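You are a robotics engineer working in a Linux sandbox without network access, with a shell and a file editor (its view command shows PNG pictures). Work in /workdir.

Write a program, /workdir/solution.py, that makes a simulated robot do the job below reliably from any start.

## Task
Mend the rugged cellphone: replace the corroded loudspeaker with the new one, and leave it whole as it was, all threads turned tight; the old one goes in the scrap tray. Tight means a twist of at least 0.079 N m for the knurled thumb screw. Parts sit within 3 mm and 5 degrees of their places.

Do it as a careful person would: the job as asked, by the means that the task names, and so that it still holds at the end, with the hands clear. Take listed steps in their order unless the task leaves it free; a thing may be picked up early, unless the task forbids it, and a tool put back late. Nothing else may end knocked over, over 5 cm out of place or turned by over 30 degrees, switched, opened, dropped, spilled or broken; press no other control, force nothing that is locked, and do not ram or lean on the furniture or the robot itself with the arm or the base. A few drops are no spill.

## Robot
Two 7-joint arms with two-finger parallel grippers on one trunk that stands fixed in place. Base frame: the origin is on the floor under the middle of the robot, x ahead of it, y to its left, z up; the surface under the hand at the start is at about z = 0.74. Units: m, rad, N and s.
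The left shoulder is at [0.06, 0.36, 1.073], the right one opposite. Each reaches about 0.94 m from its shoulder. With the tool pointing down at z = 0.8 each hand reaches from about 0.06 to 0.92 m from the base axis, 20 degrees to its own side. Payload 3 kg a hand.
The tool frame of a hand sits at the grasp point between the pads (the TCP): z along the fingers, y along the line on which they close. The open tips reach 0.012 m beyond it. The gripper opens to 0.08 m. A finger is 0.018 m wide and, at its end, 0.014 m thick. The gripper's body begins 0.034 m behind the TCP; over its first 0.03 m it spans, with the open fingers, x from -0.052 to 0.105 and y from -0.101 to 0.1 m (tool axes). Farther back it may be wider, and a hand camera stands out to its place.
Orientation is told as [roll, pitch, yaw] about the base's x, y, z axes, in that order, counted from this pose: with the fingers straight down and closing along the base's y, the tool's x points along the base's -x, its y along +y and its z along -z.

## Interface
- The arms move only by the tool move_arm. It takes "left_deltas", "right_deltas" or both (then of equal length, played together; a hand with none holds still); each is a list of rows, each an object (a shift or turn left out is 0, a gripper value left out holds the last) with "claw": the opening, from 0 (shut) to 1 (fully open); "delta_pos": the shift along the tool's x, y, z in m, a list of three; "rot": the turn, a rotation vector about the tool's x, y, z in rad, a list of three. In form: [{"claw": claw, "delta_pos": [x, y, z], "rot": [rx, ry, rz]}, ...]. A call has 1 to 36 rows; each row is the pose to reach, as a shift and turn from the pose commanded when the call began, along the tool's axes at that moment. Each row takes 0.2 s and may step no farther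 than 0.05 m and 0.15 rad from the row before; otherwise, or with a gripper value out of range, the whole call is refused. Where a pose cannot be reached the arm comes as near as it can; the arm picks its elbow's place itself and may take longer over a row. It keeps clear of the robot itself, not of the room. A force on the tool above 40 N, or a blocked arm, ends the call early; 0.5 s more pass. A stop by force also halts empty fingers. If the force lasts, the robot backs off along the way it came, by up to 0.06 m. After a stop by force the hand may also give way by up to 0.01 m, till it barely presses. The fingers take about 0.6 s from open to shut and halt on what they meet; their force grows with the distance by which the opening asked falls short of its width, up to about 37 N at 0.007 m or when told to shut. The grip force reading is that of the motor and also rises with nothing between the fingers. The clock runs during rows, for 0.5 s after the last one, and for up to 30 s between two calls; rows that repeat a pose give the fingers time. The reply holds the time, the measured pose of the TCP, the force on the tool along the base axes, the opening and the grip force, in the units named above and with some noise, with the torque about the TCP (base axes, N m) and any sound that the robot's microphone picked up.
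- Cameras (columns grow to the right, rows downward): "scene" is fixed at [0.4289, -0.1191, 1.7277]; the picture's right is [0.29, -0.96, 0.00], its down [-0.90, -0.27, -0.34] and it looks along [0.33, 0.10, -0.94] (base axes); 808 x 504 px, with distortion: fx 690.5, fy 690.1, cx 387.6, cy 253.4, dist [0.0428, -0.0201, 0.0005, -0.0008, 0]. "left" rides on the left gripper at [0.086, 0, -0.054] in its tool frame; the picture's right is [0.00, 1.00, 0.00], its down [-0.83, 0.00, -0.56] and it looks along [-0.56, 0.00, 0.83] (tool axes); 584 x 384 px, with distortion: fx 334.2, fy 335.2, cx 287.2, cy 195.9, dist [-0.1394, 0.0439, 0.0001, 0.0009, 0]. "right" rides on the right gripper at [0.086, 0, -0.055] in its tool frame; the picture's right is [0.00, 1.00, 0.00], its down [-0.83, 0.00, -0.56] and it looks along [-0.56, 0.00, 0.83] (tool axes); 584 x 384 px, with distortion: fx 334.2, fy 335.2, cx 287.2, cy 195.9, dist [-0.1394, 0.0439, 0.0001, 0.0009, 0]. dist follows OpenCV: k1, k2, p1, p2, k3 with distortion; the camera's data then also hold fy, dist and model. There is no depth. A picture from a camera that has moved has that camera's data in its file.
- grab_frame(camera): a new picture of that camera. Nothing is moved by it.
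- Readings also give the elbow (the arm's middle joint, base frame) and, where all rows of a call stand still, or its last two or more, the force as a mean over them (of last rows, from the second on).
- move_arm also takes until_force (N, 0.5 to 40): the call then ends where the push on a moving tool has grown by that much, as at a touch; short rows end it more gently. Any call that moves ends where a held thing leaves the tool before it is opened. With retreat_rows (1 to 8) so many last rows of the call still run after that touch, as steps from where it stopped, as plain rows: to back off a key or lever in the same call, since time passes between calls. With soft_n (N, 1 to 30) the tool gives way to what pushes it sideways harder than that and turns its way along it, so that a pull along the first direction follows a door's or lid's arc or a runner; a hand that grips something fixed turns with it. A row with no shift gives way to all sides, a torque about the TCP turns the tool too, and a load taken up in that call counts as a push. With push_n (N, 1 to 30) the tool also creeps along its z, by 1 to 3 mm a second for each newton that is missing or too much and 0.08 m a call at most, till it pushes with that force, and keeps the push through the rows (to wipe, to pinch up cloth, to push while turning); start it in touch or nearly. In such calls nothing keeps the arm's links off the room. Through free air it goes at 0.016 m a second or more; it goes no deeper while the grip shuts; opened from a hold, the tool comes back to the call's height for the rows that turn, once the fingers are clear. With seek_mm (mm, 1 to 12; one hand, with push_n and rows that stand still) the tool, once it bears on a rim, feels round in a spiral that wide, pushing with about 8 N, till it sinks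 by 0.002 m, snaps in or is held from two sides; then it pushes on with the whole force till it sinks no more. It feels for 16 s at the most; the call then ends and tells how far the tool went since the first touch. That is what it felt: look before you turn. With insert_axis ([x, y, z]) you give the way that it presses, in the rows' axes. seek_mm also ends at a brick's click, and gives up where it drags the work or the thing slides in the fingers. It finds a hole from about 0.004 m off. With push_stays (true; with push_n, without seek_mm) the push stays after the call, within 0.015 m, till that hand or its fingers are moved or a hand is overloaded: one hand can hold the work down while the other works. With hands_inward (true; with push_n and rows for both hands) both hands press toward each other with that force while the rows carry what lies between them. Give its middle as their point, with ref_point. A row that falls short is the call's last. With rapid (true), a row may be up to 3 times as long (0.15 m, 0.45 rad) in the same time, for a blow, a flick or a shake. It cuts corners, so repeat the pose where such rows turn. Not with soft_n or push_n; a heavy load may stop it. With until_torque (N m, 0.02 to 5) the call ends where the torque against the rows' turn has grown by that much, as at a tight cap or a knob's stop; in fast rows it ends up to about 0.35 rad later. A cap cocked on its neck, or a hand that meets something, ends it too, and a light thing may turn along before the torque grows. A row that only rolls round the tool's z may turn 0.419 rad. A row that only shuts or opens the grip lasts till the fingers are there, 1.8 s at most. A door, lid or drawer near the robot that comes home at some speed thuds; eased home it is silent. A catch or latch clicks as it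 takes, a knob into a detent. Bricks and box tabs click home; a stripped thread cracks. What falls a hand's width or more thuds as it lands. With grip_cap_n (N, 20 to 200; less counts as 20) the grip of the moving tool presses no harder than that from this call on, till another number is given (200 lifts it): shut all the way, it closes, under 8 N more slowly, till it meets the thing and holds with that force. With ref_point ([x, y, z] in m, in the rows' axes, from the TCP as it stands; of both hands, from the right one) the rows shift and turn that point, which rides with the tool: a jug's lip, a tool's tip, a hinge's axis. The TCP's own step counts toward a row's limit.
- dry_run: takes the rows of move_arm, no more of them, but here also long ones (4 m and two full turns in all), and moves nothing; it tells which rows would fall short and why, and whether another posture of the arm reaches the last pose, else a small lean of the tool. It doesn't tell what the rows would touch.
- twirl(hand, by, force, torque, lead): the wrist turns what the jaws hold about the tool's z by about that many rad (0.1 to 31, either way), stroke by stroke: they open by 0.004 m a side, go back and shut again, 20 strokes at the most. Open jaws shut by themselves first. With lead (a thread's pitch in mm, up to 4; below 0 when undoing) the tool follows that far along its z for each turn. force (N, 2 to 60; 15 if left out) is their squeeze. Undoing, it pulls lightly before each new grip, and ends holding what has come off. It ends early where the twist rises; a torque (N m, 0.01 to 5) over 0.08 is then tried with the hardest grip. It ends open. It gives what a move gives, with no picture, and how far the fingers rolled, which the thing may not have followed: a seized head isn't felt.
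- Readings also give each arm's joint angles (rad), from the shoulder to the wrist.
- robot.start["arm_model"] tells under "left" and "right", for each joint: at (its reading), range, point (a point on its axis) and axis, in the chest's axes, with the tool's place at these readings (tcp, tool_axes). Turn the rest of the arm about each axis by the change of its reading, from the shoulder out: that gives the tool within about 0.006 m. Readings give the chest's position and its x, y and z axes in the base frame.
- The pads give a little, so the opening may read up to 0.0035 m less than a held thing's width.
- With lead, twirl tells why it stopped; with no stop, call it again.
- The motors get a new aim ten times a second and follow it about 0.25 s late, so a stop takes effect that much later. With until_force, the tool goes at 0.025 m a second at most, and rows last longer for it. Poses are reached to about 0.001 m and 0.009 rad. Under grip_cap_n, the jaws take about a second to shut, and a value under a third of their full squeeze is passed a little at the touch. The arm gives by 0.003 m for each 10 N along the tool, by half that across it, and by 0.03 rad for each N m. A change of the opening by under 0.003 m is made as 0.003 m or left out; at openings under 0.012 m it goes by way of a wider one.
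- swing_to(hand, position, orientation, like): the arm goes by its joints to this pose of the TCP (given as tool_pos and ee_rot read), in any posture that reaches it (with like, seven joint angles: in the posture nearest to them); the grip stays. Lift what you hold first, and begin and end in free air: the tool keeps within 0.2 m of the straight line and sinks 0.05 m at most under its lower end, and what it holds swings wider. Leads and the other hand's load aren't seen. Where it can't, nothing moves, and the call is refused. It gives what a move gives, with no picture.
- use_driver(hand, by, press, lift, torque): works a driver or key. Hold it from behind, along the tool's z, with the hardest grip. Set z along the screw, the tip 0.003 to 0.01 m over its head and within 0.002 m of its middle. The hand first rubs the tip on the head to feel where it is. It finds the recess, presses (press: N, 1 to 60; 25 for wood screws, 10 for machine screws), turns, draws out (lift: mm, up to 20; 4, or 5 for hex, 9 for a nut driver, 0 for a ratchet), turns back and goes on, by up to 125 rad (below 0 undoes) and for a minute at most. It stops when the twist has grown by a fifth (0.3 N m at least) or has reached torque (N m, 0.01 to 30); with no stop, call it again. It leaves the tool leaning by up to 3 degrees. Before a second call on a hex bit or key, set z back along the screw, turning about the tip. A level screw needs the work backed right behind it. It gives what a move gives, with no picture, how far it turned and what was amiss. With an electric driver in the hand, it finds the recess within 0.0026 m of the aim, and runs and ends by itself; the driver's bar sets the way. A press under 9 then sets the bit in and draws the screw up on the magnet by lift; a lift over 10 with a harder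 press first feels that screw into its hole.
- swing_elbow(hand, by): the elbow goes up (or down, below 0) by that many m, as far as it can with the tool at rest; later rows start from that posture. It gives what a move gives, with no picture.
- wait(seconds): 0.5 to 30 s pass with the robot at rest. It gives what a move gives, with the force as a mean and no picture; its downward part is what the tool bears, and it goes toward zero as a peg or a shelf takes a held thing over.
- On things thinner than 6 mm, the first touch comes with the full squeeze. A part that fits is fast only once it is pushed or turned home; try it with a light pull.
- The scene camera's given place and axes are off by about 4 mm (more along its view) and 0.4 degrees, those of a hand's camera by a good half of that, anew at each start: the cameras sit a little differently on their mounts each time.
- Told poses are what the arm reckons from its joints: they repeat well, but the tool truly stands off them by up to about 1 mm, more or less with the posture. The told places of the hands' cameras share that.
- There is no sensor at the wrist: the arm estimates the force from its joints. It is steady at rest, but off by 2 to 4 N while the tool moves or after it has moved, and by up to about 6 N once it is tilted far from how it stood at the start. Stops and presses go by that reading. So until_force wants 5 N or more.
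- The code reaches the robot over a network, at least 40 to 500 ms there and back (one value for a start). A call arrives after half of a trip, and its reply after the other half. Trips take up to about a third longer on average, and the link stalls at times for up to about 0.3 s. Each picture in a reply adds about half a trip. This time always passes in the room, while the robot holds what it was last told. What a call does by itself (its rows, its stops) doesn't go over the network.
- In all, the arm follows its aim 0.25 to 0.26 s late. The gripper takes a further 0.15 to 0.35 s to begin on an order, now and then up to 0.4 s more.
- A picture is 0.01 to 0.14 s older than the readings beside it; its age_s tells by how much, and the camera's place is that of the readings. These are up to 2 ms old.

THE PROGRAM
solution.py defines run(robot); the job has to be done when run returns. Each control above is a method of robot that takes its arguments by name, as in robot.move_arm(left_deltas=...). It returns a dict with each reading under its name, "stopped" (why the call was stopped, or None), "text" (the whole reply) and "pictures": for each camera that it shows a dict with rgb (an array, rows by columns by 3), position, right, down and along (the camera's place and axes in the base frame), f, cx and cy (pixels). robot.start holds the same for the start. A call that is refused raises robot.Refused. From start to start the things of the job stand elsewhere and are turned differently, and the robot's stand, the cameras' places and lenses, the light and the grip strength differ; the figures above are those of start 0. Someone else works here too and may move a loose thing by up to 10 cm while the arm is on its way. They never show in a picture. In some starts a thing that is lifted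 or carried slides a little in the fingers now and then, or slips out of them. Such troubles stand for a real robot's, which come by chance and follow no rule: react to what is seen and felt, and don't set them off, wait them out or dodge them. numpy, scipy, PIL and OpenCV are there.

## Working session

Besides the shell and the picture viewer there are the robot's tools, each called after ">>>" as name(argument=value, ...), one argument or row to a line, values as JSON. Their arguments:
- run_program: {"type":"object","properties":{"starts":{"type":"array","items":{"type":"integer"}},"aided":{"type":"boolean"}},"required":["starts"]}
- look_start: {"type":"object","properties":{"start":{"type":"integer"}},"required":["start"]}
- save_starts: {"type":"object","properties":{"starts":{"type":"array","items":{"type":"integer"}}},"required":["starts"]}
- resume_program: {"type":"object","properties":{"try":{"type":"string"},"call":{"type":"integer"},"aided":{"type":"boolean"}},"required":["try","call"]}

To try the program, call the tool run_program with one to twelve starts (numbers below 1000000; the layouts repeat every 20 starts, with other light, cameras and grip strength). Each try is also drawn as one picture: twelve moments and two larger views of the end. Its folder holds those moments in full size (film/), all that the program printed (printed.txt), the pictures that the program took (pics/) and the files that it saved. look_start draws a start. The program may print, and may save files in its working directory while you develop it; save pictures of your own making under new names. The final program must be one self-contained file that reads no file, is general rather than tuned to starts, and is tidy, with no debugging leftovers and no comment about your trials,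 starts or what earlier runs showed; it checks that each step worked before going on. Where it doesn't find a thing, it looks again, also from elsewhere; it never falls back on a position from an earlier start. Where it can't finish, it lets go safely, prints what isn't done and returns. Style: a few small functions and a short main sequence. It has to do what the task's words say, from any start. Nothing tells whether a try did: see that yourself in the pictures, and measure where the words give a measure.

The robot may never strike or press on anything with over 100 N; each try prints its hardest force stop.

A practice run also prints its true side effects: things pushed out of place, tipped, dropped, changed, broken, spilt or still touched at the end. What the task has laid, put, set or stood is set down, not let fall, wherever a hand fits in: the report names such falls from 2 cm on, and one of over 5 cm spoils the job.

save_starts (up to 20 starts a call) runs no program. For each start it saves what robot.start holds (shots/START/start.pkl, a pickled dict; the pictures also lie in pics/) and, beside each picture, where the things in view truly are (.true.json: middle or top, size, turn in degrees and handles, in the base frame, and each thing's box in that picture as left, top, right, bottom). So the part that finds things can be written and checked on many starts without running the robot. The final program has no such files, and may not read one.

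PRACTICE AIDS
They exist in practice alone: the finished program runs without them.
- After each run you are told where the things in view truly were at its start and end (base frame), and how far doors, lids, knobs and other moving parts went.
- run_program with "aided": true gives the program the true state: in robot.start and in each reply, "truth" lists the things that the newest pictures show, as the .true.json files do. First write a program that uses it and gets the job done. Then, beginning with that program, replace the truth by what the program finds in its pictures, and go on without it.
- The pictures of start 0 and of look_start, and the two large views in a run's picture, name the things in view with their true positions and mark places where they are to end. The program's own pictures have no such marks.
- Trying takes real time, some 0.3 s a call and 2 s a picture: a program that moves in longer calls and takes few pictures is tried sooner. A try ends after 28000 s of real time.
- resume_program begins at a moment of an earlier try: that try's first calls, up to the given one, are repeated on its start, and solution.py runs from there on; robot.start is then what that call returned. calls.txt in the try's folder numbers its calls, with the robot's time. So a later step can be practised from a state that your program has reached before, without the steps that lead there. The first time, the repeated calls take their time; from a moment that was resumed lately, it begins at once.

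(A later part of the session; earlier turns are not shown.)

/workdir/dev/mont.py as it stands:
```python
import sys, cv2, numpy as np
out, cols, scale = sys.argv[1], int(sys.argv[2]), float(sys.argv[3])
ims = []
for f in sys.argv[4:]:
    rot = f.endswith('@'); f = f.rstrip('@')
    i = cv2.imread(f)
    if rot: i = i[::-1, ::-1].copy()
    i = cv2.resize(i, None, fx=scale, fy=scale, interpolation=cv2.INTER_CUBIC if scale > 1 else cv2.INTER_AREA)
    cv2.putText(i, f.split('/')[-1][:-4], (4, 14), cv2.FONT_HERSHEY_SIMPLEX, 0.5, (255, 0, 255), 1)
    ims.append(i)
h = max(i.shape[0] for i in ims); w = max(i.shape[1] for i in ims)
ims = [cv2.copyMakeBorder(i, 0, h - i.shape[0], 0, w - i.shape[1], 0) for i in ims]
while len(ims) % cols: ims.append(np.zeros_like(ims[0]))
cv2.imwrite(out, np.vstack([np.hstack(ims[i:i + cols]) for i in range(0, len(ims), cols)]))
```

>>> run_program(
  starts=[0,1,3,5,6,7,8,9,10,12,13,14],
  aided=true,
)

```text
start 0: the program ran to its end; ended at 63 s after 50 calls; force stops 0; side effects: none; picture: runs/010_start0/film.png
truly, at the start (base frame, m): new loudspeaker middle [0.803, -0.219, 0.755], turned -98.0 degrees; yellow rear shell middle [0.708, 0.01, 0.771], turned -90.0 degrees; knurled thumb screw middle [0.708, 0.065, 0.782], turned -90.0 degrees; knurled thumb screw middle [0.708, -0.045, 0.782], turned -90.0 degrees; scrap tray top [0.638, -0.23, 0.744], turned -90.0 degrees; scrap tray middle [0.638, -0.23, 0.751], turned -90.0 degrees; screw stand middle [0.788, 0.21, 0.746], turned -90.0 degrees; rugged cellphone middle [0.708, 0.01, 0.766], turned -90.0 degrees; leaflet middle [0.951, 0.093, 0.873], turned -94.0 degrees; spare part rest middle [0.803, -0.219, 0.746], turned -98.0 degrees
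truly, at the end (base frame, m): new loudspeaker middle [0.804, -0.219, 0.755], turned -98.0 degrees; yellow rear shell middle [0.708, 0.01, 0.771], turned -90.0 degrees; knurled thumb screw middle [0.708, 0.065, 0.782], turned -90.0 degrees; knurled thumb screw middle [0.708, -0.045, 0.782], turned -90.0 degrees; scrap tray top [0.638, -0.23, 0.744], turned -90.0 degrees; scrap tray middle [0.638, -0.23, 0.751], turned -90.0 degrees; spare part rest middle [0.803, -0.219, 0.746], turned -98.0 degrees; rugged cellphone middle [0.708, 0.01, 0.766], turned -90.0 degrees; screw stand middle [0.788, 0.21, 0.746], turned -90.0 degrees; red clamp bar middle [0.663, 0.67, 0.757], turned -90.0 degrees; leaflet middle [0.951, 0.093, 0.873], turned -94.0 degrees
down 19.7 rel [ 0. -0. 13.] yaw -98.0 tilt 0 w 0.0399 g 0.2 []
grip 21.0 rel [-0. -0. 12.] yaw -98.0 tilt 0 w 0.0267 g 37.2 []
lift 21.8 rel [-1.  0. 13.] yaw -98.0 tilt 0 w 0.0267 g 37.6 []
carry 24.1 rel [-1.  0. 12.] yaw -98.0 tilt 0 w 0.0267 g 37.7 []
back 26.6 rel [-0.  0. 13.] yaw -98.0 tilt 0 w 0.0267 g 36.5 []
put 29.1 rel [ 0.  1. 12.] yaw -98.0 tilt 0 w 0.0267 g 37.0 []
down 34.9 rel [-0. -0. 13.] yaw -98.0 tilt 0 w 0.0399 g 0.1 []
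grip 36.1 rel [-0.  1. 11.] yaw -98.0 tilt 0 w 0.0267 g 37.1 []
lift 37.0 rel [-0.  1. 12.] yaw -98.0 tilt 0 w 0.0267 g 37.1 []
carry 38.5 rel [-0.  1. 12.] yaw -98.0 tilt 0 w 0.0267 g 36.9 []
back 40.9 rel [ 1.  1. 12.] yaw -98.0 tilt 0 w 0.0267 g 37.0 []
put 43.4 rel [-0.  0. 11.] yaw -98.0 tilt 0 w 0.0267 g 36.7 []
down 49.9 rel [ 1.  0. 13.] yaw -98.0 tilt 0 w 0.0399 g 0.0 []
grip 51.2 rel [ 0.  1. 12.] yaw -98.0 tilt 0 w 0.0267 g 37.0 []
lift 52.0 rel [ 0. -0. 12.] yaw -98.0 tilt 0 w 0.0267 g 37.2 []
carry 53.5 rel [ 0.  1. 13.] yaw -98.0 tilt 0 w 0.0267 g 37.2 []
back 55.3 rel [ 1. -0. 13.] yaw -98.0 tilt 0 w 0.0267 g 36.8 []
put 57.8 rel [ 0.  0. 12.] yaw -98.0 tilt 0 w 0.0267 g 37.6 []

start 1: the program ran to its end; ended at 70 s after 50 calls; force stops 0; side effects: none; picture: runs/010_start1/film.png
truly, at the start (base frame, m): new loudspeaker middle [0.687, -0.163, 0.755], turned -75.0 degrees; yellow rear shell middle [0.658, 0.11, 0.771], turned -90.0 degrees; knurled thumb screw middle [0.658, 0.165, 0.782], turned -90.0 degrees; knurled thumb screw middle [0.658, 0.055, 0.782], turned -90.0 degrees; scrap tray top [0.619, -0.053, 0.744], turned -173.0 degrees; scrap tray middle [0.619, -0.053, 0.751], turned -173.0 degrees; spare part rest middle [0.687, -0.163, 0.746], turned -75.0 degrees; rugged cellphone middle [0.658, 0.11, 0.766], turned -90.0 degrees; screw stand middle [0.738, 0.31, 0.746], turned -90.0 degrees
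truly, at the end (base frame, m): new loudspeaker middle [0.688, -0.163, 0.755], turned -75.0 degrees; yellow rear shell middle [0.658, 0.11, 0.771], turned -90.0 degrees; knurled thumb screw middle [0.658, 0.165, 0.782], turned -90.0 degrees; knurled thumb screw middle [0.658, 0.055, 0.782], turned -90.0 degrees; scrap tray top [0.619, -0.053, 0.744], turned -173.0 degrees; scrap tray middle [0.619, -0.053, 0.751], turned -173.0 degrees; spare part rest middle [0.687, -0.163, 0.746], turned -75.0 degrees; rugged cellphone middle [0.658, 0.11, 0.766], turned -90.0 degrees; leaflet middle [0.943, 0.007, 0.873], turned -86.0 degrees; screw stand middle [0.738, 0.31, 0.746], turned -90.0 degrees
down 21.5 rel [ 0. -0. 12.] yaw -75.0 tilt 0 w 0.0399 g 0.1 []
grip 22.9 rel [ 0. -0. 11.] yaw -75.0 tilt 0 w 0.027 g 35.7 []
lift 23.9 rel [ 0. -0. 12.] yaw -75.0 tilt 0 w 0.027 g 35.9 []
carry 25.4 rel [ 0. -0. 12.] yaw -75.0 tilt 0 w 0.027 g 36.1 []
back 27.4 rel [ 0. -1. 12.] yaw -75.0 tilt 0 w 0.027 g 36.3 []
put 30.0 rel [-0. -0. 11.] yaw -75.0 tilt 0 w 0.027 g 36.0 []
down 36.3 rel [ 0.  0. 12.] yaw -75.0 tilt 0 w 0.0399 g 0.0 []
grip 37.8 rel [ 0. -1. 11.] yaw -75.0 tilt 0 w 0.027 g 35.6 []
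lift 38.8 rel [ 1. -1. 11.] yaw -75.0 tilt 0 w 0.027 g 35.9 []
carry 40.4 rel [ 1. -0. 12.] yaw -75.0 tilt 0 w 0.027 g 35.7 []
back 42.3 rel [ 0. -0. 12.] yaw -75.0 tilt 0 w 0.027 g 36.0 []
put 45.2 rel [ 0. -0. 11.] yaw -75.0 tilt 0 w 0.027 g 35.9 []
down 52.6 rel [-0. -1. 12.] yaw -75.0 tilt 0 w 0.0399 g 0.2 []
grip 54.0 rel [-0. -1. 11.] yaw -75.0 tilt 0 w 0.027 g 36.2 []
lift 55.1 rel [-0. -1. 12.] yaw -75.0 tilt 0 w 0.027 g 36.1 []
carry 56.9 rel [-0. -1. 12.] yaw -75.0 tilt 0 w 0.027 g 36.5 []
back 59.6 rel [-1. -1. 12.] yaw -75.0 tilt 0 w 0.027 g 36.0 []
put 62.5 rel [-0. -0. 11.] yaw -75.0 tilt 0 w 0.027 g 36.2 []

start 3: the program ran to its end; ended at 57 s after 50 calls; force stops 0; side effects: none; picture: runs/010_start3/film.png
truly, at the start (base frame, m): new loudspeaker middle [0.648, -0.125, 0.755], turned -96.0 degrees; yellow rear shell middle [0.608, 0.16, 0.771], turned -90.0 degrees; knurled thumb screw middle [0.608, 0.215, 0.782], turned -90.0 degrees; knurled thumb screw middle [0.608, 0.105, 0.782], turned -90.0 degrees; scrap tray top [0.549, -0.005, 0.744], turned 158.0 degrees; rugged cellphone middle [0.608, 0.16, 0.766], turned -90.0 degrees; spare part rest middle [0.648, -0.125, 0.746], turned -96.0 degrees; screw stand middle [0.688, 0.36, 0.746], turned -90.0 degrees; scrap tray middle [0.549, -0.005, 0.751], turned 158.0 degrees; leaflet middle [0.894, 0.053, 0.873], turned -78.0 degrees
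truly, at the end (base frame, m): new loudspeaker middle [0.648, -0.125, 0.755], turned -96.0 degrees; yellow rear shell middle [0.608, 0.16, 0.771], turned -90.0 degrees; knurled thumb screw middle [0.608, 0.215, 0.782], turned -90.0 degrees; knurled thumb screw middle [0.608, 0.105, 0.782], turned -90.0 degrees; scrap tray top [0.549, -0.005, 0.744], turned 158.0 degrees; scrap tray middle [0.549, -0.005, 0.751], turned 158.0 degrees; spare part rest middle [0.648, -0.125, 0.746], turned -96.0 degrees; rugged cellphone middle [0.608, 0.16, 0.766], turned -90.0 degrees; screw stand middle [0.688, 0.36, 0.746], turned -90.0 degrees; leaflet middle [0.894, 0.053, 0.873], turned -78.0 degrees
down 18.9 rel [-0.  1. 13.] yaw -96.0 tilt 0 w 0.04 g 0.1 []
grip 20.1 rel [-0.  1. 12.] yaw -96.0 tilt 0 w 0.0268 g 33.3 []
lift 20.9 rel [-0.  0. 13.] yaw -96.0 tilt 0 w 0.0268 g 33.8 []
carry 22.3 rel [ 0. -0. 12.] yaw -96.0 tilt 0 w 0.0268 g 34.1 []
back 23.9 rel [-1.  0. 12.] yaw -96.0 tilt 0 w 0.0268 g 33.3 []
put 26.1 rel [ 0. -0. 12.] yaw -96.0 tilt 0 w 0.0268 g 33.8 []
down 31.1 rel [-0. -0. 13.] yaw -96.0 tilt 0 w 0.0398 g 0.1 []
grip 32.3 rel [-0. -0. 12.] yaw -96.0 tilt 0 w 0.0268 g 34.5 []
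lift 33.1 rel [ 0.  0. 13.] yaw -96.0 tilt 0 w 0.0268 g 33.3 []
carry 34.5 rel [-0.  0. 13.] yaw -96.0 tilt 0 w 0.0268 g 34.0 []
back 36.1 rel [ 0.  1. 13.] yaw -96.0 tilt 0 w 0.0268 g 34.3 []
put 38.7 rel [-0.  1. 12.] yaw -96.0 tilt 0 w 0.0268 g 33.9 []
down 43.9 rel [ 0. -1. 13.] yaw -96.0 tilt 0 w 0.0398 g 0.1 []
grip 45.1 rel [ 0.  0. 12.] yaw -96.0 tilt 0 w 0.0268 g 34.0 []
lift 45.9 rel [ 0.  0. 12.] yaw -96.0 tilt 0 w 0.0268 g 33.6 []
carry 47.3 rel [ 0. -0. 13.] yaw -96.0 tilt 0 w 0.0268 g 34.0 []
back 48.9 rel [ 1. -0. 13.] yaw -96.0 tilt 0 w 0.0268 g 33.4 []
put 51.6 rel [ 0.  1. 12.] yaw -96.0 tilt 0 w 0.0268 g 34.1 []

start 5: the program ran to its end; ended at 59 s after 50 calls; force stops 0; side effects: none; picture: runs/010_start5/film.png
truly, at the start (base frame, m): new loudspeaker middle [0.628, -0.073, 0.755], turned -86.0 degrees; yellow rear shell middle [0.658, 0.06, 0.771], turned -90.0 degrees; knurled thumb screw middle [0.658, 0.115, 0.782], turned -90.0 degrees; knurled thumb screw middle [0.658, 0.005, 0.782], turned -90.0 degrees; scrap tray top [0.588, -0.18, 0.744], turned -90.0 degrees; rugged cellphone middle [0.658, 0.06, 0.766], turned -90.0 degrees; scrap tray middle [0.588, -0.18, 0.751], turned -90.0 degrees; screw stand middle [0.738, 0.26, 0.746], turned -90.0 degrees; spare part rest middle [0.628, -0.073, 0.746], turned -86.0 degrees
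truly, at the end (base frame, m): new loudspeaker middle [0.627, -0.072, 0.755], turned -87.0 degrees; yellow rear shell middle [0.658, 0.06, 0.771], turned -90.0 degrees; knurled thumb screw middle [0.658, 0.115, 0.782], turned -90.0 degrees; knurled thumb screw middle [0.658, 0.005, 0.782], turned -90.0 degrees; scrap tray top [0.588, -0.18, 0.744], turned -90.0 degrees; scrap tray middle [0.588, -0.18, 0.751], turned -90.0 degrees; spare part rest middle [0.628, -0.073, 0.746], turned -86.0 degrees; rugged cellphone middle [0.658, 0.06, 0.766], turned -90.0 degrees; screw stand middle [0.738, 0.26, 0.746], turned -90.0 degrees; leaflet middle [0.948, -0.069, 0.873], turned -86.0 degrees
down 19.2 rel [ 0.  0. 13.] yaw -86.0 tilt 0 w 0.0401 g 0.1 []
grip 20.4 rel [ 0.  0. 12.] yaw -86.0 tilt 0 w 0.0269 g 30.9 []
lift 21.1 rel [ 0. -0. 14.] yaw -86.0 tilt 0 w 0.0269 g 31.3 []
carry 22.5 rel [ 0. -0. 13.] yaw -87.0 tilt 0 w 0.0269 g 30.9 []
back 24.0 rel [ 0. -1. 13.] yaw -87.0 tilt 0 w 0.0269 g 30.8 []
put 26.4 rel [ 0.  0. 12.] yaw -87.0 tilt 0 w 0.0269 g 31.2 []
down 31.6 rel [ 0.  0. 13.] yaw -87.0 tilt 0 w 0.0398 g 0.1 []
grip 32.8 rel [ 0.  0. 12.] yaw -87.0 tilt 0 w 0.0269 g 31.3 []
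lift 33.7 rel [ 0. -0. 12.] yaw -87.0 tilt 0 w 0.0269 g 31.2 []
carry 35.8 rel [ 0.  0. 12.] yaw -87.0 tilt 0 w 0.0269 g 31.2 []
back 38.1 rel [ 1. -0. 13.] yaw -87.0 tilt 0 w 0.0269 g 30.3 []
put 40.8 rel [ 1. -0. 12.] yaw -87.0 tilt 0 w 0.0269 g 30.7 []
down 45.6 rel [-0. -0. 13.] yaw -87.0 tilt 0 w 0.0398 g 0.1 []
grip 46.8 rel [-0. -0. 12.] yaw -87.0 tilt 0 w 0.0269 g 30.9 []
lift 48.3 rel [-0. -0. 13.] yaw -87.0 tilt 0 w 0.0269 g 30.8 []
carry 49.6 rel [-1.  0. 13.] yaw -87.0 tilt 0 w 0.0269 g 30.6 []
back 51.1 rel [-1.  0. 12.] yaw -87.0 tilt 0 w 0.0269 g 31.0 []
put 53.5 rel [-1. -0. 12.] yaw -87.0 tilt 0 w 0.0269 g 30.9 []

start 6: the program ran to its end; ended at 68 s after 50 calls; force stops 0; side effects: none; picture: runs/010_start6/film.png
truly, at the start (base frame, m): new loudspeaker middle [0.666, -0.048, 0.755], turned -55.0 degrees; yellow rear shell middle [0.608, 0.11, 0.771], turned -90.0 degrees; knurled thumb screw middle [0.608, 0.165, 0.782], turned -90.0 degrees; knurled thumb screw middle [0.608, 0.055, 0.782], turned -90.0 degrees; scrap tray top [0.538, -0.037, 0.744], turned 11.0 degrees; spare part rest middle [0.666, -0.048, 0.746], turned -55.0 degrees; scrap tray middle [0.538, -0.037, 0.751], turned 11.0 degrees; screw stand middle [0.688, 0.31, 0.746], turned -90.0 degrees; rugged cellphone middle [0.608, 0.11, 0.766], turned -90.0 degrees; leaflet middle [0.882, 0.107, 0.873], turned -94.0 degrees
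truly, at the end (base frame, m): new loudspeaker middle [0.666, -0.046, 0.755], turned -55.0 degrees; yellow rear shell middle [0.608, 0.11, 0.771], turned -90.0 degrees; knurled thumb screw middle [0.608, 0.165, 0.782], turned -90.0 degrees; knurled thumb screw middle [0.608, 0.055, 0.782], turned -90.0 degrees; scrap tray top [0.538, -0.037, 0.744], turned 11.0 degrees; scrap tray middle [0.538, -0.037, 0.751], turned 11.0 degrees; spare part rest middle [0.666, -0.048, 0.746], turned -55.0 degrees; rugged cellphone middle [0.608, 0.11, 0.766], turned -90.0 degrees; screw stand middle [0.688, 0.31, 0.746], turned -90.0 degrees; leaflet middle [0.882, 0.107, 0.873], turned -94.0 degrees
down 22.7 rel [-0.  1. 13.] yaw -55.0 tilt 0 w 0.04 g 0.0 []
grip 24.0 rel [-1.  0. 12.] yaw -55.0 tilt 0 w 0.0266 g 42.3 []
lift 24.9 rel [-0. -1. 13.] yaw -55.0 tilt 0 w 0.0266 g 41.9 []
carry 27.1 rel [-0. -0. 13.] yaw -55.0 tilt 0 w 0.0266 g 42.3 []
back 29.7 rel [-0.  0. 13.] yaw -55.0 tilt 0 w 0.0266 g 42.2 []
put 32.5 rel [-1.  0. 12.] yaw -55.0 tilt 0 w 0.0266 g 41.7 []
down 38.9 rel [-0. -0. 14.] yaw -55.0 tilt 0 w 0.0398 g 0.1 []
grip 40.2 rel [-1. -0. 13.] yaw -55.0 tilt 0 w 0.0266 g 42.4 []
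lift 41.1 rel [ 0. -0. 14.] yaw -55.0 tilt 0 w 0.0266 g 42.1 []
carry 42.6 rel [ 0.  0. 14.] yaw -55.0 tilt 0 w 0.0266 g 42.4 []
back 44.5 rel [-0. -0. 13.] yaw -55.0 tilt 0 w 0.0266 g 41.8 []
put 47.2 rel [ 0. -0. 13.] yaw -55.0 tilt 0 w 0.0266 g 42.2 []
down 52.8 rel [ 0.  1. 12.] yaw -55.0 tilt 0 w 0.0398 g 0.0 []
grip 54.2 rel [-1. -0. 11.] yaw -55.0 tilt 0 w 0.0266 g 42.1 []
lift 55.1 rel [-0. -0. 12.] yaw -55.0 tilt 0 w 0.0266 g 41.9 []
carry 56.6 rel [-0. -0. 12.] yaw -55.0 tilt 0 w 0.0266 g 42.2 []
back 58.4 rel [-0. -0. 12.] yaw -55.0 tilt 0 w 0.0266 g 41.9 []
put 60.7 rel [-1. -0. 11.] yaw -55.0 tilt 0 w 0.0266 g 41.5 []

start 7: the program ran to its end; ended at 67 s after 50 calls; force stops 0; side effects: none; picture: runs/010_start7/film.png
truly, at the start (base frame, m): new loudspeaker middle [0.518, -0.182, 0.755], turned -75.0 degrees; yellow rear shell middle [0.558, 0.11, 0.771], turned -90.0 degrees; knurled thumb screw middle [0.558, 0.165, 0.782], turned -90.0 degrees; knurled thumb screw middle [0.558, 0.055, 0.782], turned -90.0 degrees; scrap tray top [0.513, -0.048, 0.744], turned -167.0 degrees; screw stand middle [0.638, 0.31, 0.746], turned -90.0 degrees; rugged cellphone middle [0.558, 0.11, 0.766], turned -90.0 degrees; spare part rest middle [0.518, -0.182, 0.746], turned -75.0 degrees; scrap tray middle [0.513, -0.048, 0.751], turned -167.0 degrees; leaflet middle [0.852, 0.096, 0.873], turned -106.0 degrees
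truly, at the end (base frame, m): new loudspeaker middle [0.519, -0.182, 0.755], turned -75.0 degrees; yellow rear shell middle [0.558, 0.11, 0.771], turned -90.0 degrees; knurled thumb screw middle [0.558, 0.165, 0.782], turned -90.0 degrees; knurled thumb screw middle [0.558, 0.055, 0.782], turned -90.0 degrees; scrap tray top [0.513, -0.048, 0.744], turned -167.0 degrees; scrap tray middle [0.513, -0.048, 0.751], turned -167.0 degrees; spare part rest middle [0.518, -0.182, 0.746], turned -75.0 degrees; rugged cellphone middle [0.558, 0.11, 0.766], turned -90.0 degrees; screw stand middle [0.638, 0.31, 0.746], turned -90.0 degrees; leaflet middle [0.852, 0.096, 0.873], turned -106.0 degrees
down 20.9 rel [-0.  0. 13.] yaw -75.0 tilt 0 w 0.0401 g 0.0 []
grip 22.0 rel [-0.  0. 12.] yaw -75.0 tilt 0 w 0.0269 g 40.4 []
lift 22.9 rel [-0. -1. 12.] yaw -75.0 tilt 0 w 0.0269 g 39.8 []
carry 25.2 rel [-0. -0. 12.] yaw -75.0 tilt 0 w 0.0269 g 39.9 []
back 27.9 rel [-1.  0. 13.] yaw -75.0 tilt 0 w 0.0269 g 39.8 []
put 30.8 rel [ 0.  0. 12.] yaw -75.0 tilt 0 w 0.0269 g 39.8 []
down 37.4 rel [-1.  0. 13.] yaw -75.0 tilt 0 w 0.0398 g 0.0 []
grip 38.7 rel [-2. -0. 12.] yaw -75.0 tilt 0 w 0.0269 g 39.4 []
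lift 39.9 rel [-1.  0. 13.] yaw -75.0 tilt 0 w 0.0269 g 39.8 []
carry 41.4 rel [-1.  0. 13.] yaw -75.0 tilt 0 w 0.0269 g 40.0 []
back 43.2 rel [-1. -0. 13.] yaw -75.0 tilt 0 w 0.0269 g 40.5 []
put 45.9 rel [-1.  0. 12.] yaw -75.0 tilt 0 w 0.0269 g 39.7 []
down 51.7 rel [ 0. -0. 12.] yaw -75.0 tilt 0 w 0.0398 g 0.1 []
grip 53.0 rel [-0. -0. 11.] yaw -75.0 tilt 0 w 0.0269 g 39.6 []
lift 54.0 rel [-0. -1. 11.] yaw -75.0 tilt 0 w 0.0269 g 39.8 []
carry 55.5 rel [ 0. -0. 12.] yaw -75.0 tilt 0 w 0.0269 g 39.9 []
back 57.4 rel [ 0. -0. 12.] yaw -75.0 tilt 0 w 0.0269 g 40.5 []
put 60.0 rel [-1.  0. 11.] yaw -75.0 tilt 0 w 0.0269 g 40.6 []

start 8: the program ran to its end; ended at 61 s after 50 calls; force stops 0; side effects: none; picture: runs/010_start8/film.png
truly, at the start (base frame, m): new loudspeaker middle [0.635, -0.104, 0.755], turned -95.0 degrees; yellow rear shell middle [0.608, 0.06, 0.771], turned -90.0 degrees; knurled thumb screw middle [0.608, 0.115, 0.782], turned -90.0 degrees; knurled thumb screw middle [0.608, 0.005, 0.782], turned -90.0 degrees; scrap tray top [0.538, -0.18, 0.744], turned -90.0 degrees; rugged cellphone middle [0.608, 0.06, 0.766], turned -90.0 degrees; scrap tray middle [0.538, -0.18, 0.751], turned -90.0 degrees; screw stand middle [0.688, 0.26, 0.746], turned -90.0 degrees; spare part rest middle [0.635, -0.104, 0.746], turned -95.0 degrees
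truly, at the end (base frame, m): new loudspeaker middle [0.635, -0.103, 0.755], turned -95.0 degrees; yellow rear shell middle [0.608, 0.06, 0.771], turned -90.0 degrees; knurled thumb screw middle [0.608, 0.115, 0.782], turned -90.0 degrees; knurled thumb screw middle [0.608, 0.005, 0.782], turned -90.0 degrees; scrap tray top [0.538, -0.18, 0.744], turned -90.0 degrees; scrap tray middle [0.538, -0.18, 0.751], turned -90.0 degrees; spare part rest middle [0.635, -0.104, 0.746], turned -95.0 degrees; rugged cellphone middle [0.608, 0.06, 0.766], turned -90.0 degrees; screw stand middle [0.688, 0.26, 0.746], turned -90.0 degrees; leaflet middle [0.904, 0.094, 0.873], turned -93.0 degrees
down 19.4 rel [-0. -0. 12.] yaw -95.0 tilt 0 w 0.04 g 0.0 []
grip 20.7 rel [-0. -0. 11.] yaw -95.0 tilt 0 w 0.0266 g 42.3 []
lift 21.8 rel [ 0. -0. 11.] yaw -95.0 tilt 0 w 0.0266 g 42.0 []
carry 23.3 rel [ 1.  0. 12.] yaw -95.0 tilt 0 w 0.0266 g 41.9 []
back 25.1 rel [ 1.  1. 11.] yaw -95.0 tilt 0 w 0.0266 g 42.0 []
put 27.4 rel [ 0. -0. 11.] yaw -95.0 tilt 0 w 0.0266 g 42.2 []
down 33.0 rel [-1. -0. 12.] yaw -95.0 tilt 0 w 0.0397 g 0.1 []
grip 34.3 rel [-1. -0. 11.] yaw -95.0 tilt 0 w 0.0266 g 41.8 []
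lift 35.2 rel [-1. -0. 12.] yaw -95.0 tilt 0 w 0.0266 g 42.1 []
carry 36.7 rel [-1.  0. 12.] yaw -95.0 tilt 0 w 0.0266 g 42.0 []
back 38.5 rel [-1.  0. 12.] yaw -95.0 tilt 0 w 0.0266 g 41.8 []
put 41.2 rel [-0. -0. 11.] yaw -95.0 tilt 0 w 0.0266 g 41.8 []
down 46.6 rel [-0. -0. 12.] yaw -95.0 tilt 0 w 0.0397 g 0.0 []
grip 47.9 rel [-0. -0. 11.] yaw -95.0 tilt 0 w 0.0266 g 42.1 []
lift 48.8 rel [-0. -0. 12.] yaw -95.0 tilt 0 w 0.0266 g 41.6 []
carry 50.3 rel [-0. -0. 11.] yaw -95.0 tilt 0 w 0.0266 g 42.4 []
back 52.1 rel [-0.  0. 12.] yaw -95.0 tilt 0 w 0.0266 g 42.7 []
put 55.0 rel [-1. -1. 11.] yaw -95.0 tilt 0 w 0.0266 g 42.1 []

start 9: the program ran to its end; ended at 58 s after 50 calls; force stops 0; side effects: none; picture: runs/010_start9/film.png
truly, at the start (base frame, m): new loudspeaker middle [0.7, -0.186, 0.755], turned -89.0 degrees; yellow rear shell middle [0.608, 0.06, 0.771], turned -90.0 degrees; knurled thumb screw middle [0.608, 0.115, 0.782], turned -90.0 degrees; knurled thumb screw middle [0.608, 0.005, 0.782], turned -90.0 degrees; scrap tray top [0.578, -0.123, 0.744], turned -97.0 degrees; screw stand middle [0.688, 0.26, 0.746], turned -90.0 degrees; scrap tray middle [0.578, -0.123, 0.751], turned -97.0 degrees; rugged cellphone middle [0.608, 0.06, 0.766], turned -90.0 degrees; spare part rest middle [0.7, -0.186, 0.746], turned -89.0 degrees; leaflet middle [0.883, 0.137, 0.873], turned -85.0 degrees; black thumb nut middle [0.503, 0.636, 0.753], turned -90.0 degrees
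truly, at the end (base frame, m): yellow rear shell middle [0.608, 0.06, 0.771], turned -90.0 degrees; knurled thumb screw middle [0.608, 0.115, 0.782], turned -90.0 degrees; knurled thumb screw middle [0.608, 0.005, 0.782], turned -90.0 degrees; scrap tray top [0.578, -0.123, 0.744], turned -97.0 degrees; scrap tray middle [0.578, -0.123, 0.751], turned -97.0 degrees; spare part rest middle [0.701, -0.186, 0.746], turned -89.0 degrees; rugged cellphone middle [0.608, 0.06, 0.766], turned -90.0 degrees; screw stand middle [0.688, 0.26, 0.746], turned -90.0 degrees; leaflet middle [0.883, 0.137, 0.873], turned -85.0 degrees
down 18.6 rel [-0. -0. 12.] yaw -89.0 tilt 0 w 0.04 g 0.0 []
grip 19.6 rel [ 1. -0. 11.] yaw -89.0 tilt 0 w 0.0269 g 31.8 []
lift 20.4 rel [ 0.  1. 12.] yaw -89.0 tilt 0 w 0.0269 g 31.9 []
carry 21.8 rel [ 0. -0. 12.] yaw -89.0 tilt 0 w 0.0269 g 31.6 []
back 23.3 rel [-0. -0. 12.] yaw -89.0 tilt 0 w 0.0269 g 32.2 []
put 26.1 rel [ 0. -0. 12.] yaw -89.0 tilt 0 w 0.0269 g 31.4 []
down 30.8 rel [ 0. -0. 12.] yaw -89.0 tilt 0 w 0.0398 g 0.1 []
grip 32.0 rel [ 0. -0. 11.] yaw -89.0 tilt 0 w 0.0269 g 32.0 []
lift 33.6 rel [ 0. -0. 12.] yaw -89.0 tilt 0 w 0.0269 g 32.3 []
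carry 35.7 rel [ 0.  0. 12.] yaw -89.0 tilt 0 w 0.0269 g 31.8 []
back 37.3 rel [ 1.  0. 11.] yaw -89.0 tilt 0 w 0.0269 g 32.3 []
put 39.7 rel [-0. -0. 11.] yaw -89.0 tilt 0 w 0.0269 g 32.0 []
down 44.6 rel [-1.  1. 13.] yaw -89.0 tilt 0 w 0.0398 g 0.1 []
grip 45.8 rel [-1.  1. 12.] yaw -89.0 tilt 0 w 0.0269 g 31.7 []
lift 46.7 rel [ 0.  0. 13.] yaw -89.0 tilt 0 w 0.0269 g 32.0 []
carry 48.1 rel [-1. -0. 13.] yaw -89.0 tilt 0 w 0.0269 g 31.9 []
back 49.6 rel [-0.  1. 13.] yaw -89.0 tilt 0 w 0.0269 g 32.0 []
put 52.0 rel [-1.  1. 12.] yaw -89.0 tilt 0 w 0.0269 g 32.6 []

start 10: the program ran to its end; ended at 62 s after 50 calls; force stops 0; side effects: none; picture: runs/010_start10/film.png
truly, at the start (base frame, m): new loudspeaker middle [0.752, -0.025, 0.755], turned -57.0 degrees; yellow rear shell middle [0.608, 0.11, 0.771], turned -90.0 degrees; knurled thumb screw middle [0.608, 0.165, 0.782], turned -90.0 degrees; knurled thumb screw middle [0.608, 0.055, 0.782], turned -90.0 degrees; scrap tray top [0.538, -0.13, 0.744], turned -90.0 degrees; scrap tray middle [0.538, -0.13, 0.751], turned -90.0 degrees; spare part rest middle [0.752, -0.025, 0.746], turned -57.0 degrees; screw stand middle [0.688, 0.31, 0.746], turned -90.0 degrees; rugged cellphone middle [0.608, 0.11, 0.766], turned -90.0 degrees
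truly, at the end (base frame, m): new loudspeaker middle [0.754, -0.024, 0.755], turned -57.0 degrees; yellow rear shell middle [0.608, 0.11, 0.771], turned -90.0 degrees; knurled thumb screw middle [0.608, 0.165, 0.782], turned -90.0 degrees; knurled thumb screw middle [0.608, 0.055, 0.782], turned -90.0 degrees; scrap tray top [0.538, -0.13, 0.744], turned -90.0 degrees; scrap tray middle [0.538, -0.13, 0.751], turned -90.0 degrees; spare part rest middle [0.752, -0.025, 0.746], turned -57.0 degrees; rugged cellphone middle [0.608, 0.11, 0.766], turned -90.0 degrees; screw stand middle [0.688, 0.31, 0.746], turned -90.0 degrees; leaflet middle [0.921, 0.102, 0.873], turned -91.0 degrees
down 20.4 rel [-1.  0. 13.] yaw -57.0 tilt 0 w 0.04 g 0.1 []
grip 21.7 rel [-1.  0. 12.] yaw -57.0 tilt 0 w 0.0268 g 39.2 []
lift 22.6 rel [-0. -1. 13.] yaw -57.0 tilt 0 w 0.0268 g 39.2 []
carry 24.0 rel [-1. -1. 13.] yaw -57.0 tilt 0 w 0.0268 g 38.3 []
back 25.8 rel [-0. -0. 12.] yaw -57.0 tilt 0 w 0.0268 g 39.0 []
put 28.0 rel [-1. -0. 12.] yaw -57.0 tilt 0 w 0.0268 g 39.1 []
down 33.7 rel [ 0.  0. 12.] yaw -57.0 tilt 0 w 0.0398 g 0.1 []
grip 35.0 rel [ 0. -0. 12.] yaw -57.0 tilt 0 w 0.0268 g 38.8 []
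lift 36.0 rel [ 0. -0. 12.] yaw -57.0 tilt 0 w 0.0268 g 38.8 []
carry 37.4 rel [-1. -0. 12.] yaw -57.0 tilt 0 w 0.0268 g 38.9 []
back 39.1 rel [-0. -1. 12.] yaw -57.0 tilt 0 w 0.0268 g 39.3 []
put 41.6 rel [-0. -1. 11.] yaw -57.0 tilt 0 w 0.0268 g 39.3 []
down 47.0 rel [ 0. -1. 11.] yaw -57.0 tilt 0 w 0.0398 g 0.1 []
grip 48.2 rel [-0. -1. 10.] yaw -57.0 tilt 0 w 0.0268 g 38.4 []
lift 49.2 rel [ 1. -0. 10.] yaw -57.0 tilt 0 w 0.0268 g 39.0 []
carry 50.9 rel [-1. -0. 11.] yaw -57.0 tilt 0 w 0.0268 g 39.1 []
back 52.6 rel [ 0. -0. 11.] yaw -57.0 tilt 0 w 0.0268 g 39.1 []
put 54.8 rel [ 0. -0. 10.] yaw -57.0 tilt 0 w 0.0268 g 39.2 []

start 12: the program ran to its end; ended at 73 s after 50 calls; force stops 0; side effects: none; picture: runs/010_start12/film.png
truly, at the start (base frame, m): new loudspeaker middle [0.694, -0.214, 0.755], turned -61.0 degrees; yellow rear shell middle [0.658, 0.06, 0.771], turned -90.0 degrees; knurled thumb screw middle [0.658, 0.115, 0.782], turned -90.0 degrees; knurled thumb screw middle [0.658, 0.005, 0.782], turned -90.0 degrees; scrap tray top [0.588, -0.18, 0.744], turned -90.0 degrees; screw stand middle [0.738, 0.26, 0.746], turned -90.0 degrees; rugged cellphone middle [0.658, 0.06, 0.766], turned -90.0 degrees; scrap tray middle [0.588, -0.18, 0.751], turned -90.0 degrees; spare part rest middle [0.694, -0.214, 0.746], turned -61.0 degrees
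truly, at the end (base frame, m): new loudspeaker middle [0.691, -0.215, 0.755], turned -61.0 degrees; yellow rear shell middle [0.658, 0.06, 0.771], turned -90.0 degrees; knurled thumb screw middle [0.658, 0.115, 0.782], turned -90.0 degrees; knurled thumb screw middle [0.658, 0.005, 0.782], turned -90.0 degrees; scrap tray top [0.588, -0.18, 0.744], turned -90.0 degrees; scrap tray middle [0.588, -0.18, 0.751], turned -90.0 degrees; spare part rest middle [0.694, -0.214, 0.746], turned -61.0 degrees; rugged cellphone middle [0.658, 0.06, 0.766], turned -90.0 degrees; screw stand middle [0.738, 0.26, 0.746], turned -90.0 degrees; leaflet middle [0.962, -0.067, 0.873], turned -108.0 degrees
down 23.4 rel [ 1. -0. 12.] yaw -61.0 tilt 0 w 0.04 g 0.1 []
grip 24.8 rel [-0.  1. 11.] yaw -61.0 tilt 0 w 0.0269 g 30.9 []
lift 25.9 rel [ 0.  1. 12.] yaw -61.0 tilt 0 w 0.0269 g 30.7 []
carry 27.5 rel [-0.  1. 11.] yaw -61.0 tilt 0 w 0.0269 g 31.2 []
back 29.5 rel [ 0.  1. 12.] yaw -61.0 tilt 0 w 0.0269 g 31.0 []
put 32.2 rel [-0.  1. 11.] yaw -61.0 tilt 0 w 0.0269 g 30.7 []
down 38.5 rel [-1. -1. 13.] yaw -61.0 tilt 0 w 0.0399 g 0.0 []
grip 40.0 rel [-0.  1. 12.] yaw -61.0 tilt 0 w 0.0269 g 31.2 []
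lift 41.0 rel [-1.  1. 13.] yaw -61.0 tilt 0 w 0.0269 g 30.7 []
carry 43.3 rel [-1.  1. 13.] yaw -61.0 tilt 0 w 0.0269 g 31.2 []
back 46.2 rel [-1.  0. 12.] yaw -61.0 tilt 0 w 0.0269 g 31.0 []
put 49.0 rel [-1.  1. 12.] yaw -61.0 tilt 0 w 0.0269 g 30.8 []
down 56.5 rel [-0.  0. 13.] yaw -61.0 tilt 0 w 0.0399 g 0.0 []
grip 57.9 rel [ 1.  1. 12.] yaw -61.0 tilt 0 w 0.0269 g 31.1 []
lift 59.0 rel [ 0.  1. 12.] yaw -61.0 tilt 0 w 0.0269 g 30.8 []
carry 60.7 rel [ 0.  1. 12.] yaw -61.0 tilt 0 w 0.0269 g 31.0 []
back 62.7 rel [ 0.  1. 13.] yaw -61.0 tilt 0 w 0.0269 g 30.9 []
put 65.3 rel [-0.  1. 11.] yaw -61.0 tilt 0 w 0.0269 g 30.5 []

start 13: the program ran to its end; ended at 38 s after 34 calls; force stops 0; side effects: none; picture: runs/010_start13/film.png
truly, at the start (base frame, m): new loudspeaker middle [0.692, -0.131, 0.755], turned -94.0 degrees; yellow rear shell middle [0.608, 0.11, 0.771], turned -90.0 degrees; knurled thumb screw middle [0.608, 0.165, 0.782], turned -90.0 degrees; knurled thumb screw middle [0.608, 0.055, 0.782], turned -90.0 degrees; scrap tray top [0.561, -0.072, 0.744], turned -133.0 degrees; scrap tray middle [0.561, -0.072, 0.751], turned -133.0 degrees; screw stand middle [0.688, 0.31, 0.746], turned -90.0 degrees; rugged cellphone middle [0.608, 0.11, 0.766], turned -90.0 degrees; spare part rest middle [0.692, -0.131, 0.746], turned -94.0 degrees; leaflet middle [0.893, 0.043, 0.873], turned -79.0 degrees
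truly, at the end (base frame, m): new loudspeaker middle [0.671, -0.21, 0.743], turned -94.0 degrees; yellow rear shell middle [0.608, 0.11, 0.771], turned -90.0 degrees; knurled thumb screw middle [0.608, 0.165, 0.782], turned -90.0 degrees; knurled thumb screw middle [0.608, 0.055, 0.782], turned -90.0 degrees; scrap tray top [0.561, -0.072, 0.744], turned -133.0 degrees; spare part rest middle [0.692, -0.131, 0.746], turned -94.0 degrees; scrap tray middle [0.561, -0.072, 0.751], turned -133.0 degrees; leaflet middle [0.893, 0.043, 0.873], turned -79.0 degrees; rugged cellphone middle [0.608, 0.11, 0.766], turned -90.0 degrees; screw stand middle [0.688, 0.31, 0.746], turned -90.0 degrees
down 18.5 rel [ 0. -1. 13.] yaw -94.0 tilt 0 w 0.0399 g 0.1 []
grip 19.8 rel [ 0.  0. 12.] yaw -94.0 tilt 0 w 0.0266 g 43.3 []
lift 20.8 rel [ 0.  0. 13.] yaw -94.0 tilt 0 w 0.0266 g 42.8 []
carry 22.2 rel [ 0.  0. 12.] yaw -94.0 tilt 0 w 0.0266 g 42.6 []
back 23.9 rel [ 1.  0. 12.] yaw -94.0 tilt 0 w 0.0266 g 42.9 []
put 26.4 rel [ 0. -0. 12.] yaw -94.0 tilt 0 w 0.0266 g 42.3 []
down 31.4 rel [ 0. -0. 13.] yaw -94.0 tilt 0 w 0.0395 g 0.1 []
grip 32.6 rel [ 0. -0. 12.] yaw -94.0 tilt 0 w 0.0266 g 42.6 []
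lift 33.5 rel [-0. -0. 12.] yaw -94.0 tilt 0 w 0.0266 g 43.2 []
carry 34.8 rel [-42.  -7.  66.] yaw -94.0 tilt 0 w 0.0 g 33.8 ['stopped in row 4 (right hand): the held thing left the tool; the commanded pose is now the']
back 36.4 rel [80. 14. 54.] yaw -94.0 tilt 0 w 0.0 g 32.8 []
      truth new loudspeaker [0.671, -0.21, 0.743] -94.0 0 [0.74, 0.747]

start 14: the program ran to its end; ended at 61 s after 50 calls; force stops 0; side effects: none; picture: runs/010_start14/film.png
truly, at the start (base frame, m): new loudspeaker middle [0.753, -0.029, 0.755], turned -109.0 degrees; yellow rear shell middle [0.608, 0.06, 0.771], turned -90.0 degrees; knurled thumb screw middle [0.608, 0.115, 0.782], turned -90.0 degrees; knurled thumb screw middle [0.608, 0.005, 0.782], turned -90.0 degrees; scrap tray top [0.56, -0.104, 0.744], turned -170.0 degrees; scrap tray middle [0.56, -0.104, 0.751], turned -170.0 degrees; rugged cellphone middle [0.608, 0.06, 0.766], turned -90.0 degrees; screw stand middle [0.688, 0.26, 0.746], turned -90.0 degrees; spare part rest middle [0.753, -0.029, 0.746], turned -109.0 degrees
truly, at the end (base frame, m): new loudspeaker middle [0.754, -0.027, 0.755], turned -109.0 degrees; yellow rear shell middle [0.608, 0.06, 0.771], turned -90.0 degrees; knurled thumb screw middle [0.608, 0.115, 0.782], turned -90.0 degrees; knurled thumb screw middle [0.608, 0.005, 0.782], turned -90.0 degrees; scrap tray top [0.56, -0.104, 0.744], turned -170.0 degrees; scrap tray middle [0.56, -0.104, 0.751], turned -170.0 degrees; rugged cellphone middle [0.608, 0.06, 0.766], turned -90.0 degrees; spare part rest middle [0.753, -0.029, 0.746], turned -109.0 degrees; screw stand middle [0.688, 0.26, 0.746], turned -90.0 degrees; leaflet middle [0.934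, 0.002, 0.873], turned -84.0 degrees
down 21.2 rel [-0.  1. 12.] yaw -109.0 tilt 0 w 0.04 g 0.0 []
grip 22.4 rel [-0.  1. 11.] yaw -109.0 tilt 0 w 0.027 g 30.1 []
lift 23.4 rel [-0. -0. 11.] yaw -109.0 tilt 0 w 0.027 g 30.1 []
carry 24.9 rel [-1.  1. 12.] yaw -109.0 tilt 0 w 0.027 g 30.2 []
back 26.6 rel [ 0. -0. 12.] yaw -109.0 tilt 0 w 0.027 g 29.8 []
put 29.1 rel [ 0. -0. 11.] yaw -109.0 tilt 0 w 0.027 g 29.9 []
down 34.4 rel [-0. -0. 12.] yaw -109.0 tilt 0 w 0.04 g 0.0 []
grip 35.6 rel [ 0.  0. 11.] yaw -109.0 tilt 0 w 0.027 g 29.9 []
lift 36.4 rel [ 0. -0. 12.] yaw -109.0 tilt 0 w 0.027 g 29.6 []
carry 37.9 rel [-0.  1. 12.] yaw -109.0 tilt 0 w 0.027 g 29.5 []
back 39.6 rel [ 0.  0. 14.] yaw -109.0 tilt 0 w 0.027 g 30.0 []
put 42.2 rel [-0.  0. 13.] yaw -109.0 tilt 0 w 0.027 g 30.2 []
down 47.5 rel [-0. -0. 12.] yaw -109.0 tilt 0 w 0.04 g 0.1 []
grip 48.8 rel [ 0.  1. 11.] yaw -109.0 tilt 0 w 0.027 g 30.2 []
lift 49.6 rel [ 0.  0. 12.] yaw -109.0 tilt 0 w 0.027 g 29.9 []
carry 51.1 rel [ 0. -0. 12.] yaw -109.0 tilt 0 w 0.027 g 29.4 []
back 52.8 rel [ 0.  0. 12.] yaw -109.0 tilt 0 w 0.027 g 30.4 []
put 55.6 rel [-0. -0. 11.] yaw -109.0 tilt 0 w 0.027 g 29.7 []
```

```bash
cd /workdir; grep MOVED runs/010*/printed.txt; tail -n 2 runs/010_start13/printed.txt;  grep "left the tool" runs/010_start13/printed.txt; python3 dev/mont.py dev/a.png 4 0.75 runs/010_start{0,7,10,14}/x_s{l,r}.png runs/010_start{1,3,6,12}/x_{p1,st}.png
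```

```text
back 36.4 rel [80. 14. 54.] yaw -94.0 tilt 0 w 0.0 g 32.8 []
      truth new loudspeaker [0.671, -0.21, 0.743] -94.0 0 [0.74, 0.747]
carry 34.8 rel [-42.  -7.  66.] yaw -94.0 tilt 0 w 0.0 g 33.8 ['stopped in row 4 (right hand): the held thing left the tool; the commanded pose is now the']
```

View /workdir/dev/a.png

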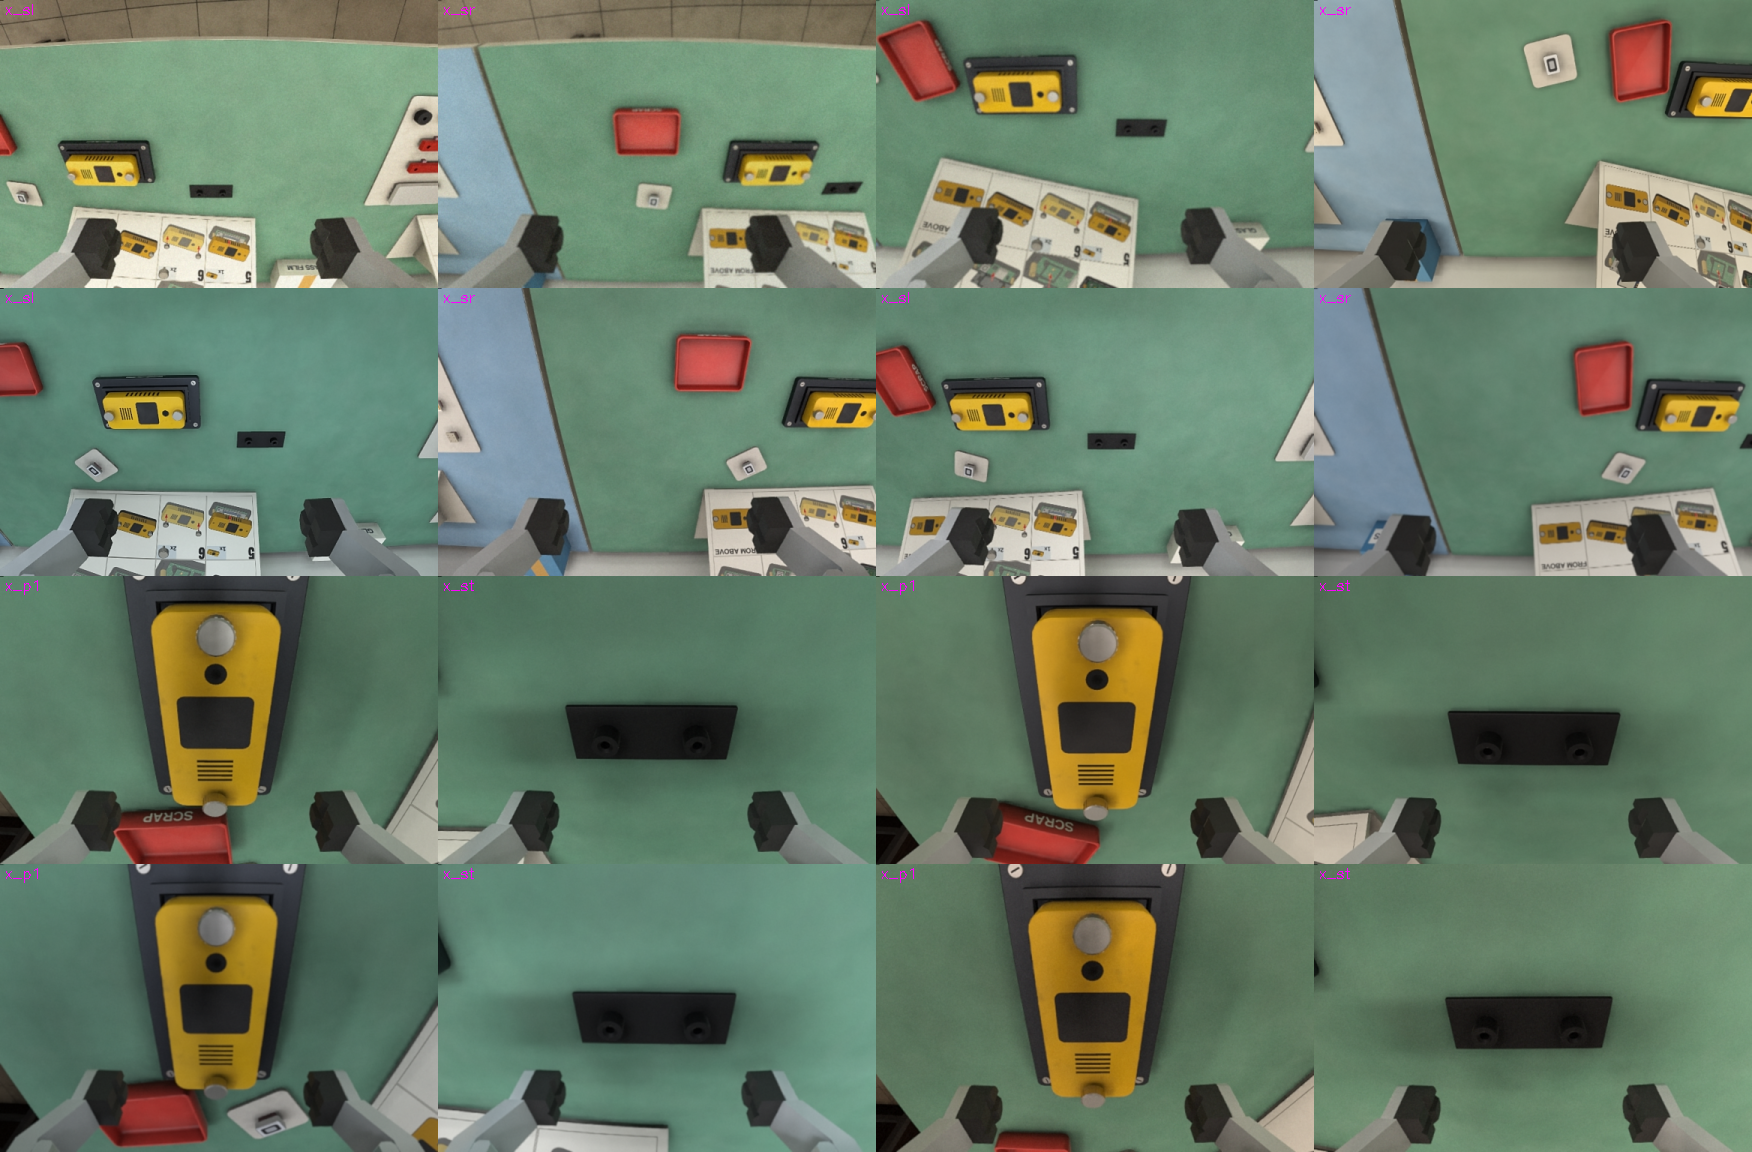

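```bash
cd /workdir; python3 - <<'EOF'
import pickle, numpy as np, cv2
np.set_printoptions(precision=4, suppress=True)
for s in (0,1,3,5):
  for n in ('sl','sr'):
    d=pickle.load(open(f'runs/010_start{s}/{n}.pkl','rb')); p=d['pic']
    A=np.array([p['right'],p['down'],p['along']]).T
    print(s,n,d['R'].T@(p['position']-d['p']), (d['R'].T@A).T.ravel(), p['f'],p['fy'],p['cx'],p['cy'],p['dist'])
a=cv2.imread('runs/010_start14/x_sl.png'); b=cv2.imread('runs/003_start4/x_e0.png'); c=cv2.imread('runs/002_start2/x_n0.png')
g=lambda i:(255*(i/255.)**0.6).astype('uint8')
cv2.imwrite('dev/a.png',np.vstack([np.hstack([cv2.resize(g(i[270:384,x:x+150]),None,fx=6,fy=6,interpolation=cv2.INTER_CUBIC) for x in xs]) for i,xs in ((c,(40,390)),(b,(110,310)))]))
EOF
```

```text
0 sl [ 0.0861 -0.0009 -0.054 ] [-0.0014  1.     -0.0008 -0.8283 -0.0016 -0.5601 -0.5601 -0.0002  0.8283] 334.2 335.2 287.2 195.9 [-0.1394  0.0439  0.0001  0.0009  0.    ]
0 sr [ 0.0856 -0.0002 -0.054 ] [-0.0018  1.     -0.0018 -0.8274 -0.0024 -0.5617 -0.5617  0.0006  0.8274] 334.2 335.2 287.2 195.9 [-0.1394  0.0439  0.0001  0.0009  0.    ]
1 sl [ 0.0862  0.0007 -0.0535] [ 0.0002  1.      0.0005 -0.8273  0.0004 -0.5618 -0.5617 -0.0003  0.8273] 334.2 335.2 287.2 195.9 [-0.1394  0.0439  0.0001  0.0009  0.    ]
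1 sr [ 0.0859  0.0002 -0.054 ] [-0.0009  1.      0.0002 -0.8275 -0.0007 -0.5615 -0.5615 -0.0007  0.8275] 334.2 335.2 287.2 195.9 [-0.1394  0.0439  0.0001  0.0009  0.    ]
3 sl [ 0.0867 -0.0002 -0.0531] [-0.0002  1.      0.0022 -0.8275  0.0011 -0.5614 -0.5614 -0.002   0.8275] 334.2 335.2 287.2 195.9 [-0.1394  0.0439  0.0001  0.0009  0.    ]
3 sr [ 0.0861 -0.0003 -0.0545] [ 0.0001  1.      0.0009 -0.8279  0.0006 -0.561  -0.561  -0.0006  0.8279] 334.2 335.2 287.2 195.9 [-0.1394  0.0439  0.0001  0.0009  0.    ]
5 sl [ 0.0852  0.0005 -0.0537] [-0.0008  1.     -0.0013 -0.8278 -0.0013 -0.5611 -0.5611  0.0006  0.8278] 334.2 335.2 287.2 195.9 [-0.1394  0.0439  0.0001  0.0009  0.    ]
5 sr [ 0.0854  0.0001 -0.0542] [-0.0007  1.     -0.0005 -0.8264 -0.0008 -0.5632 -0.5632  0.      0.8264] 334.2 335.2 287.2 195.9 [-0.1394  0.0439  0.0001  0.0009  0.    ]
```

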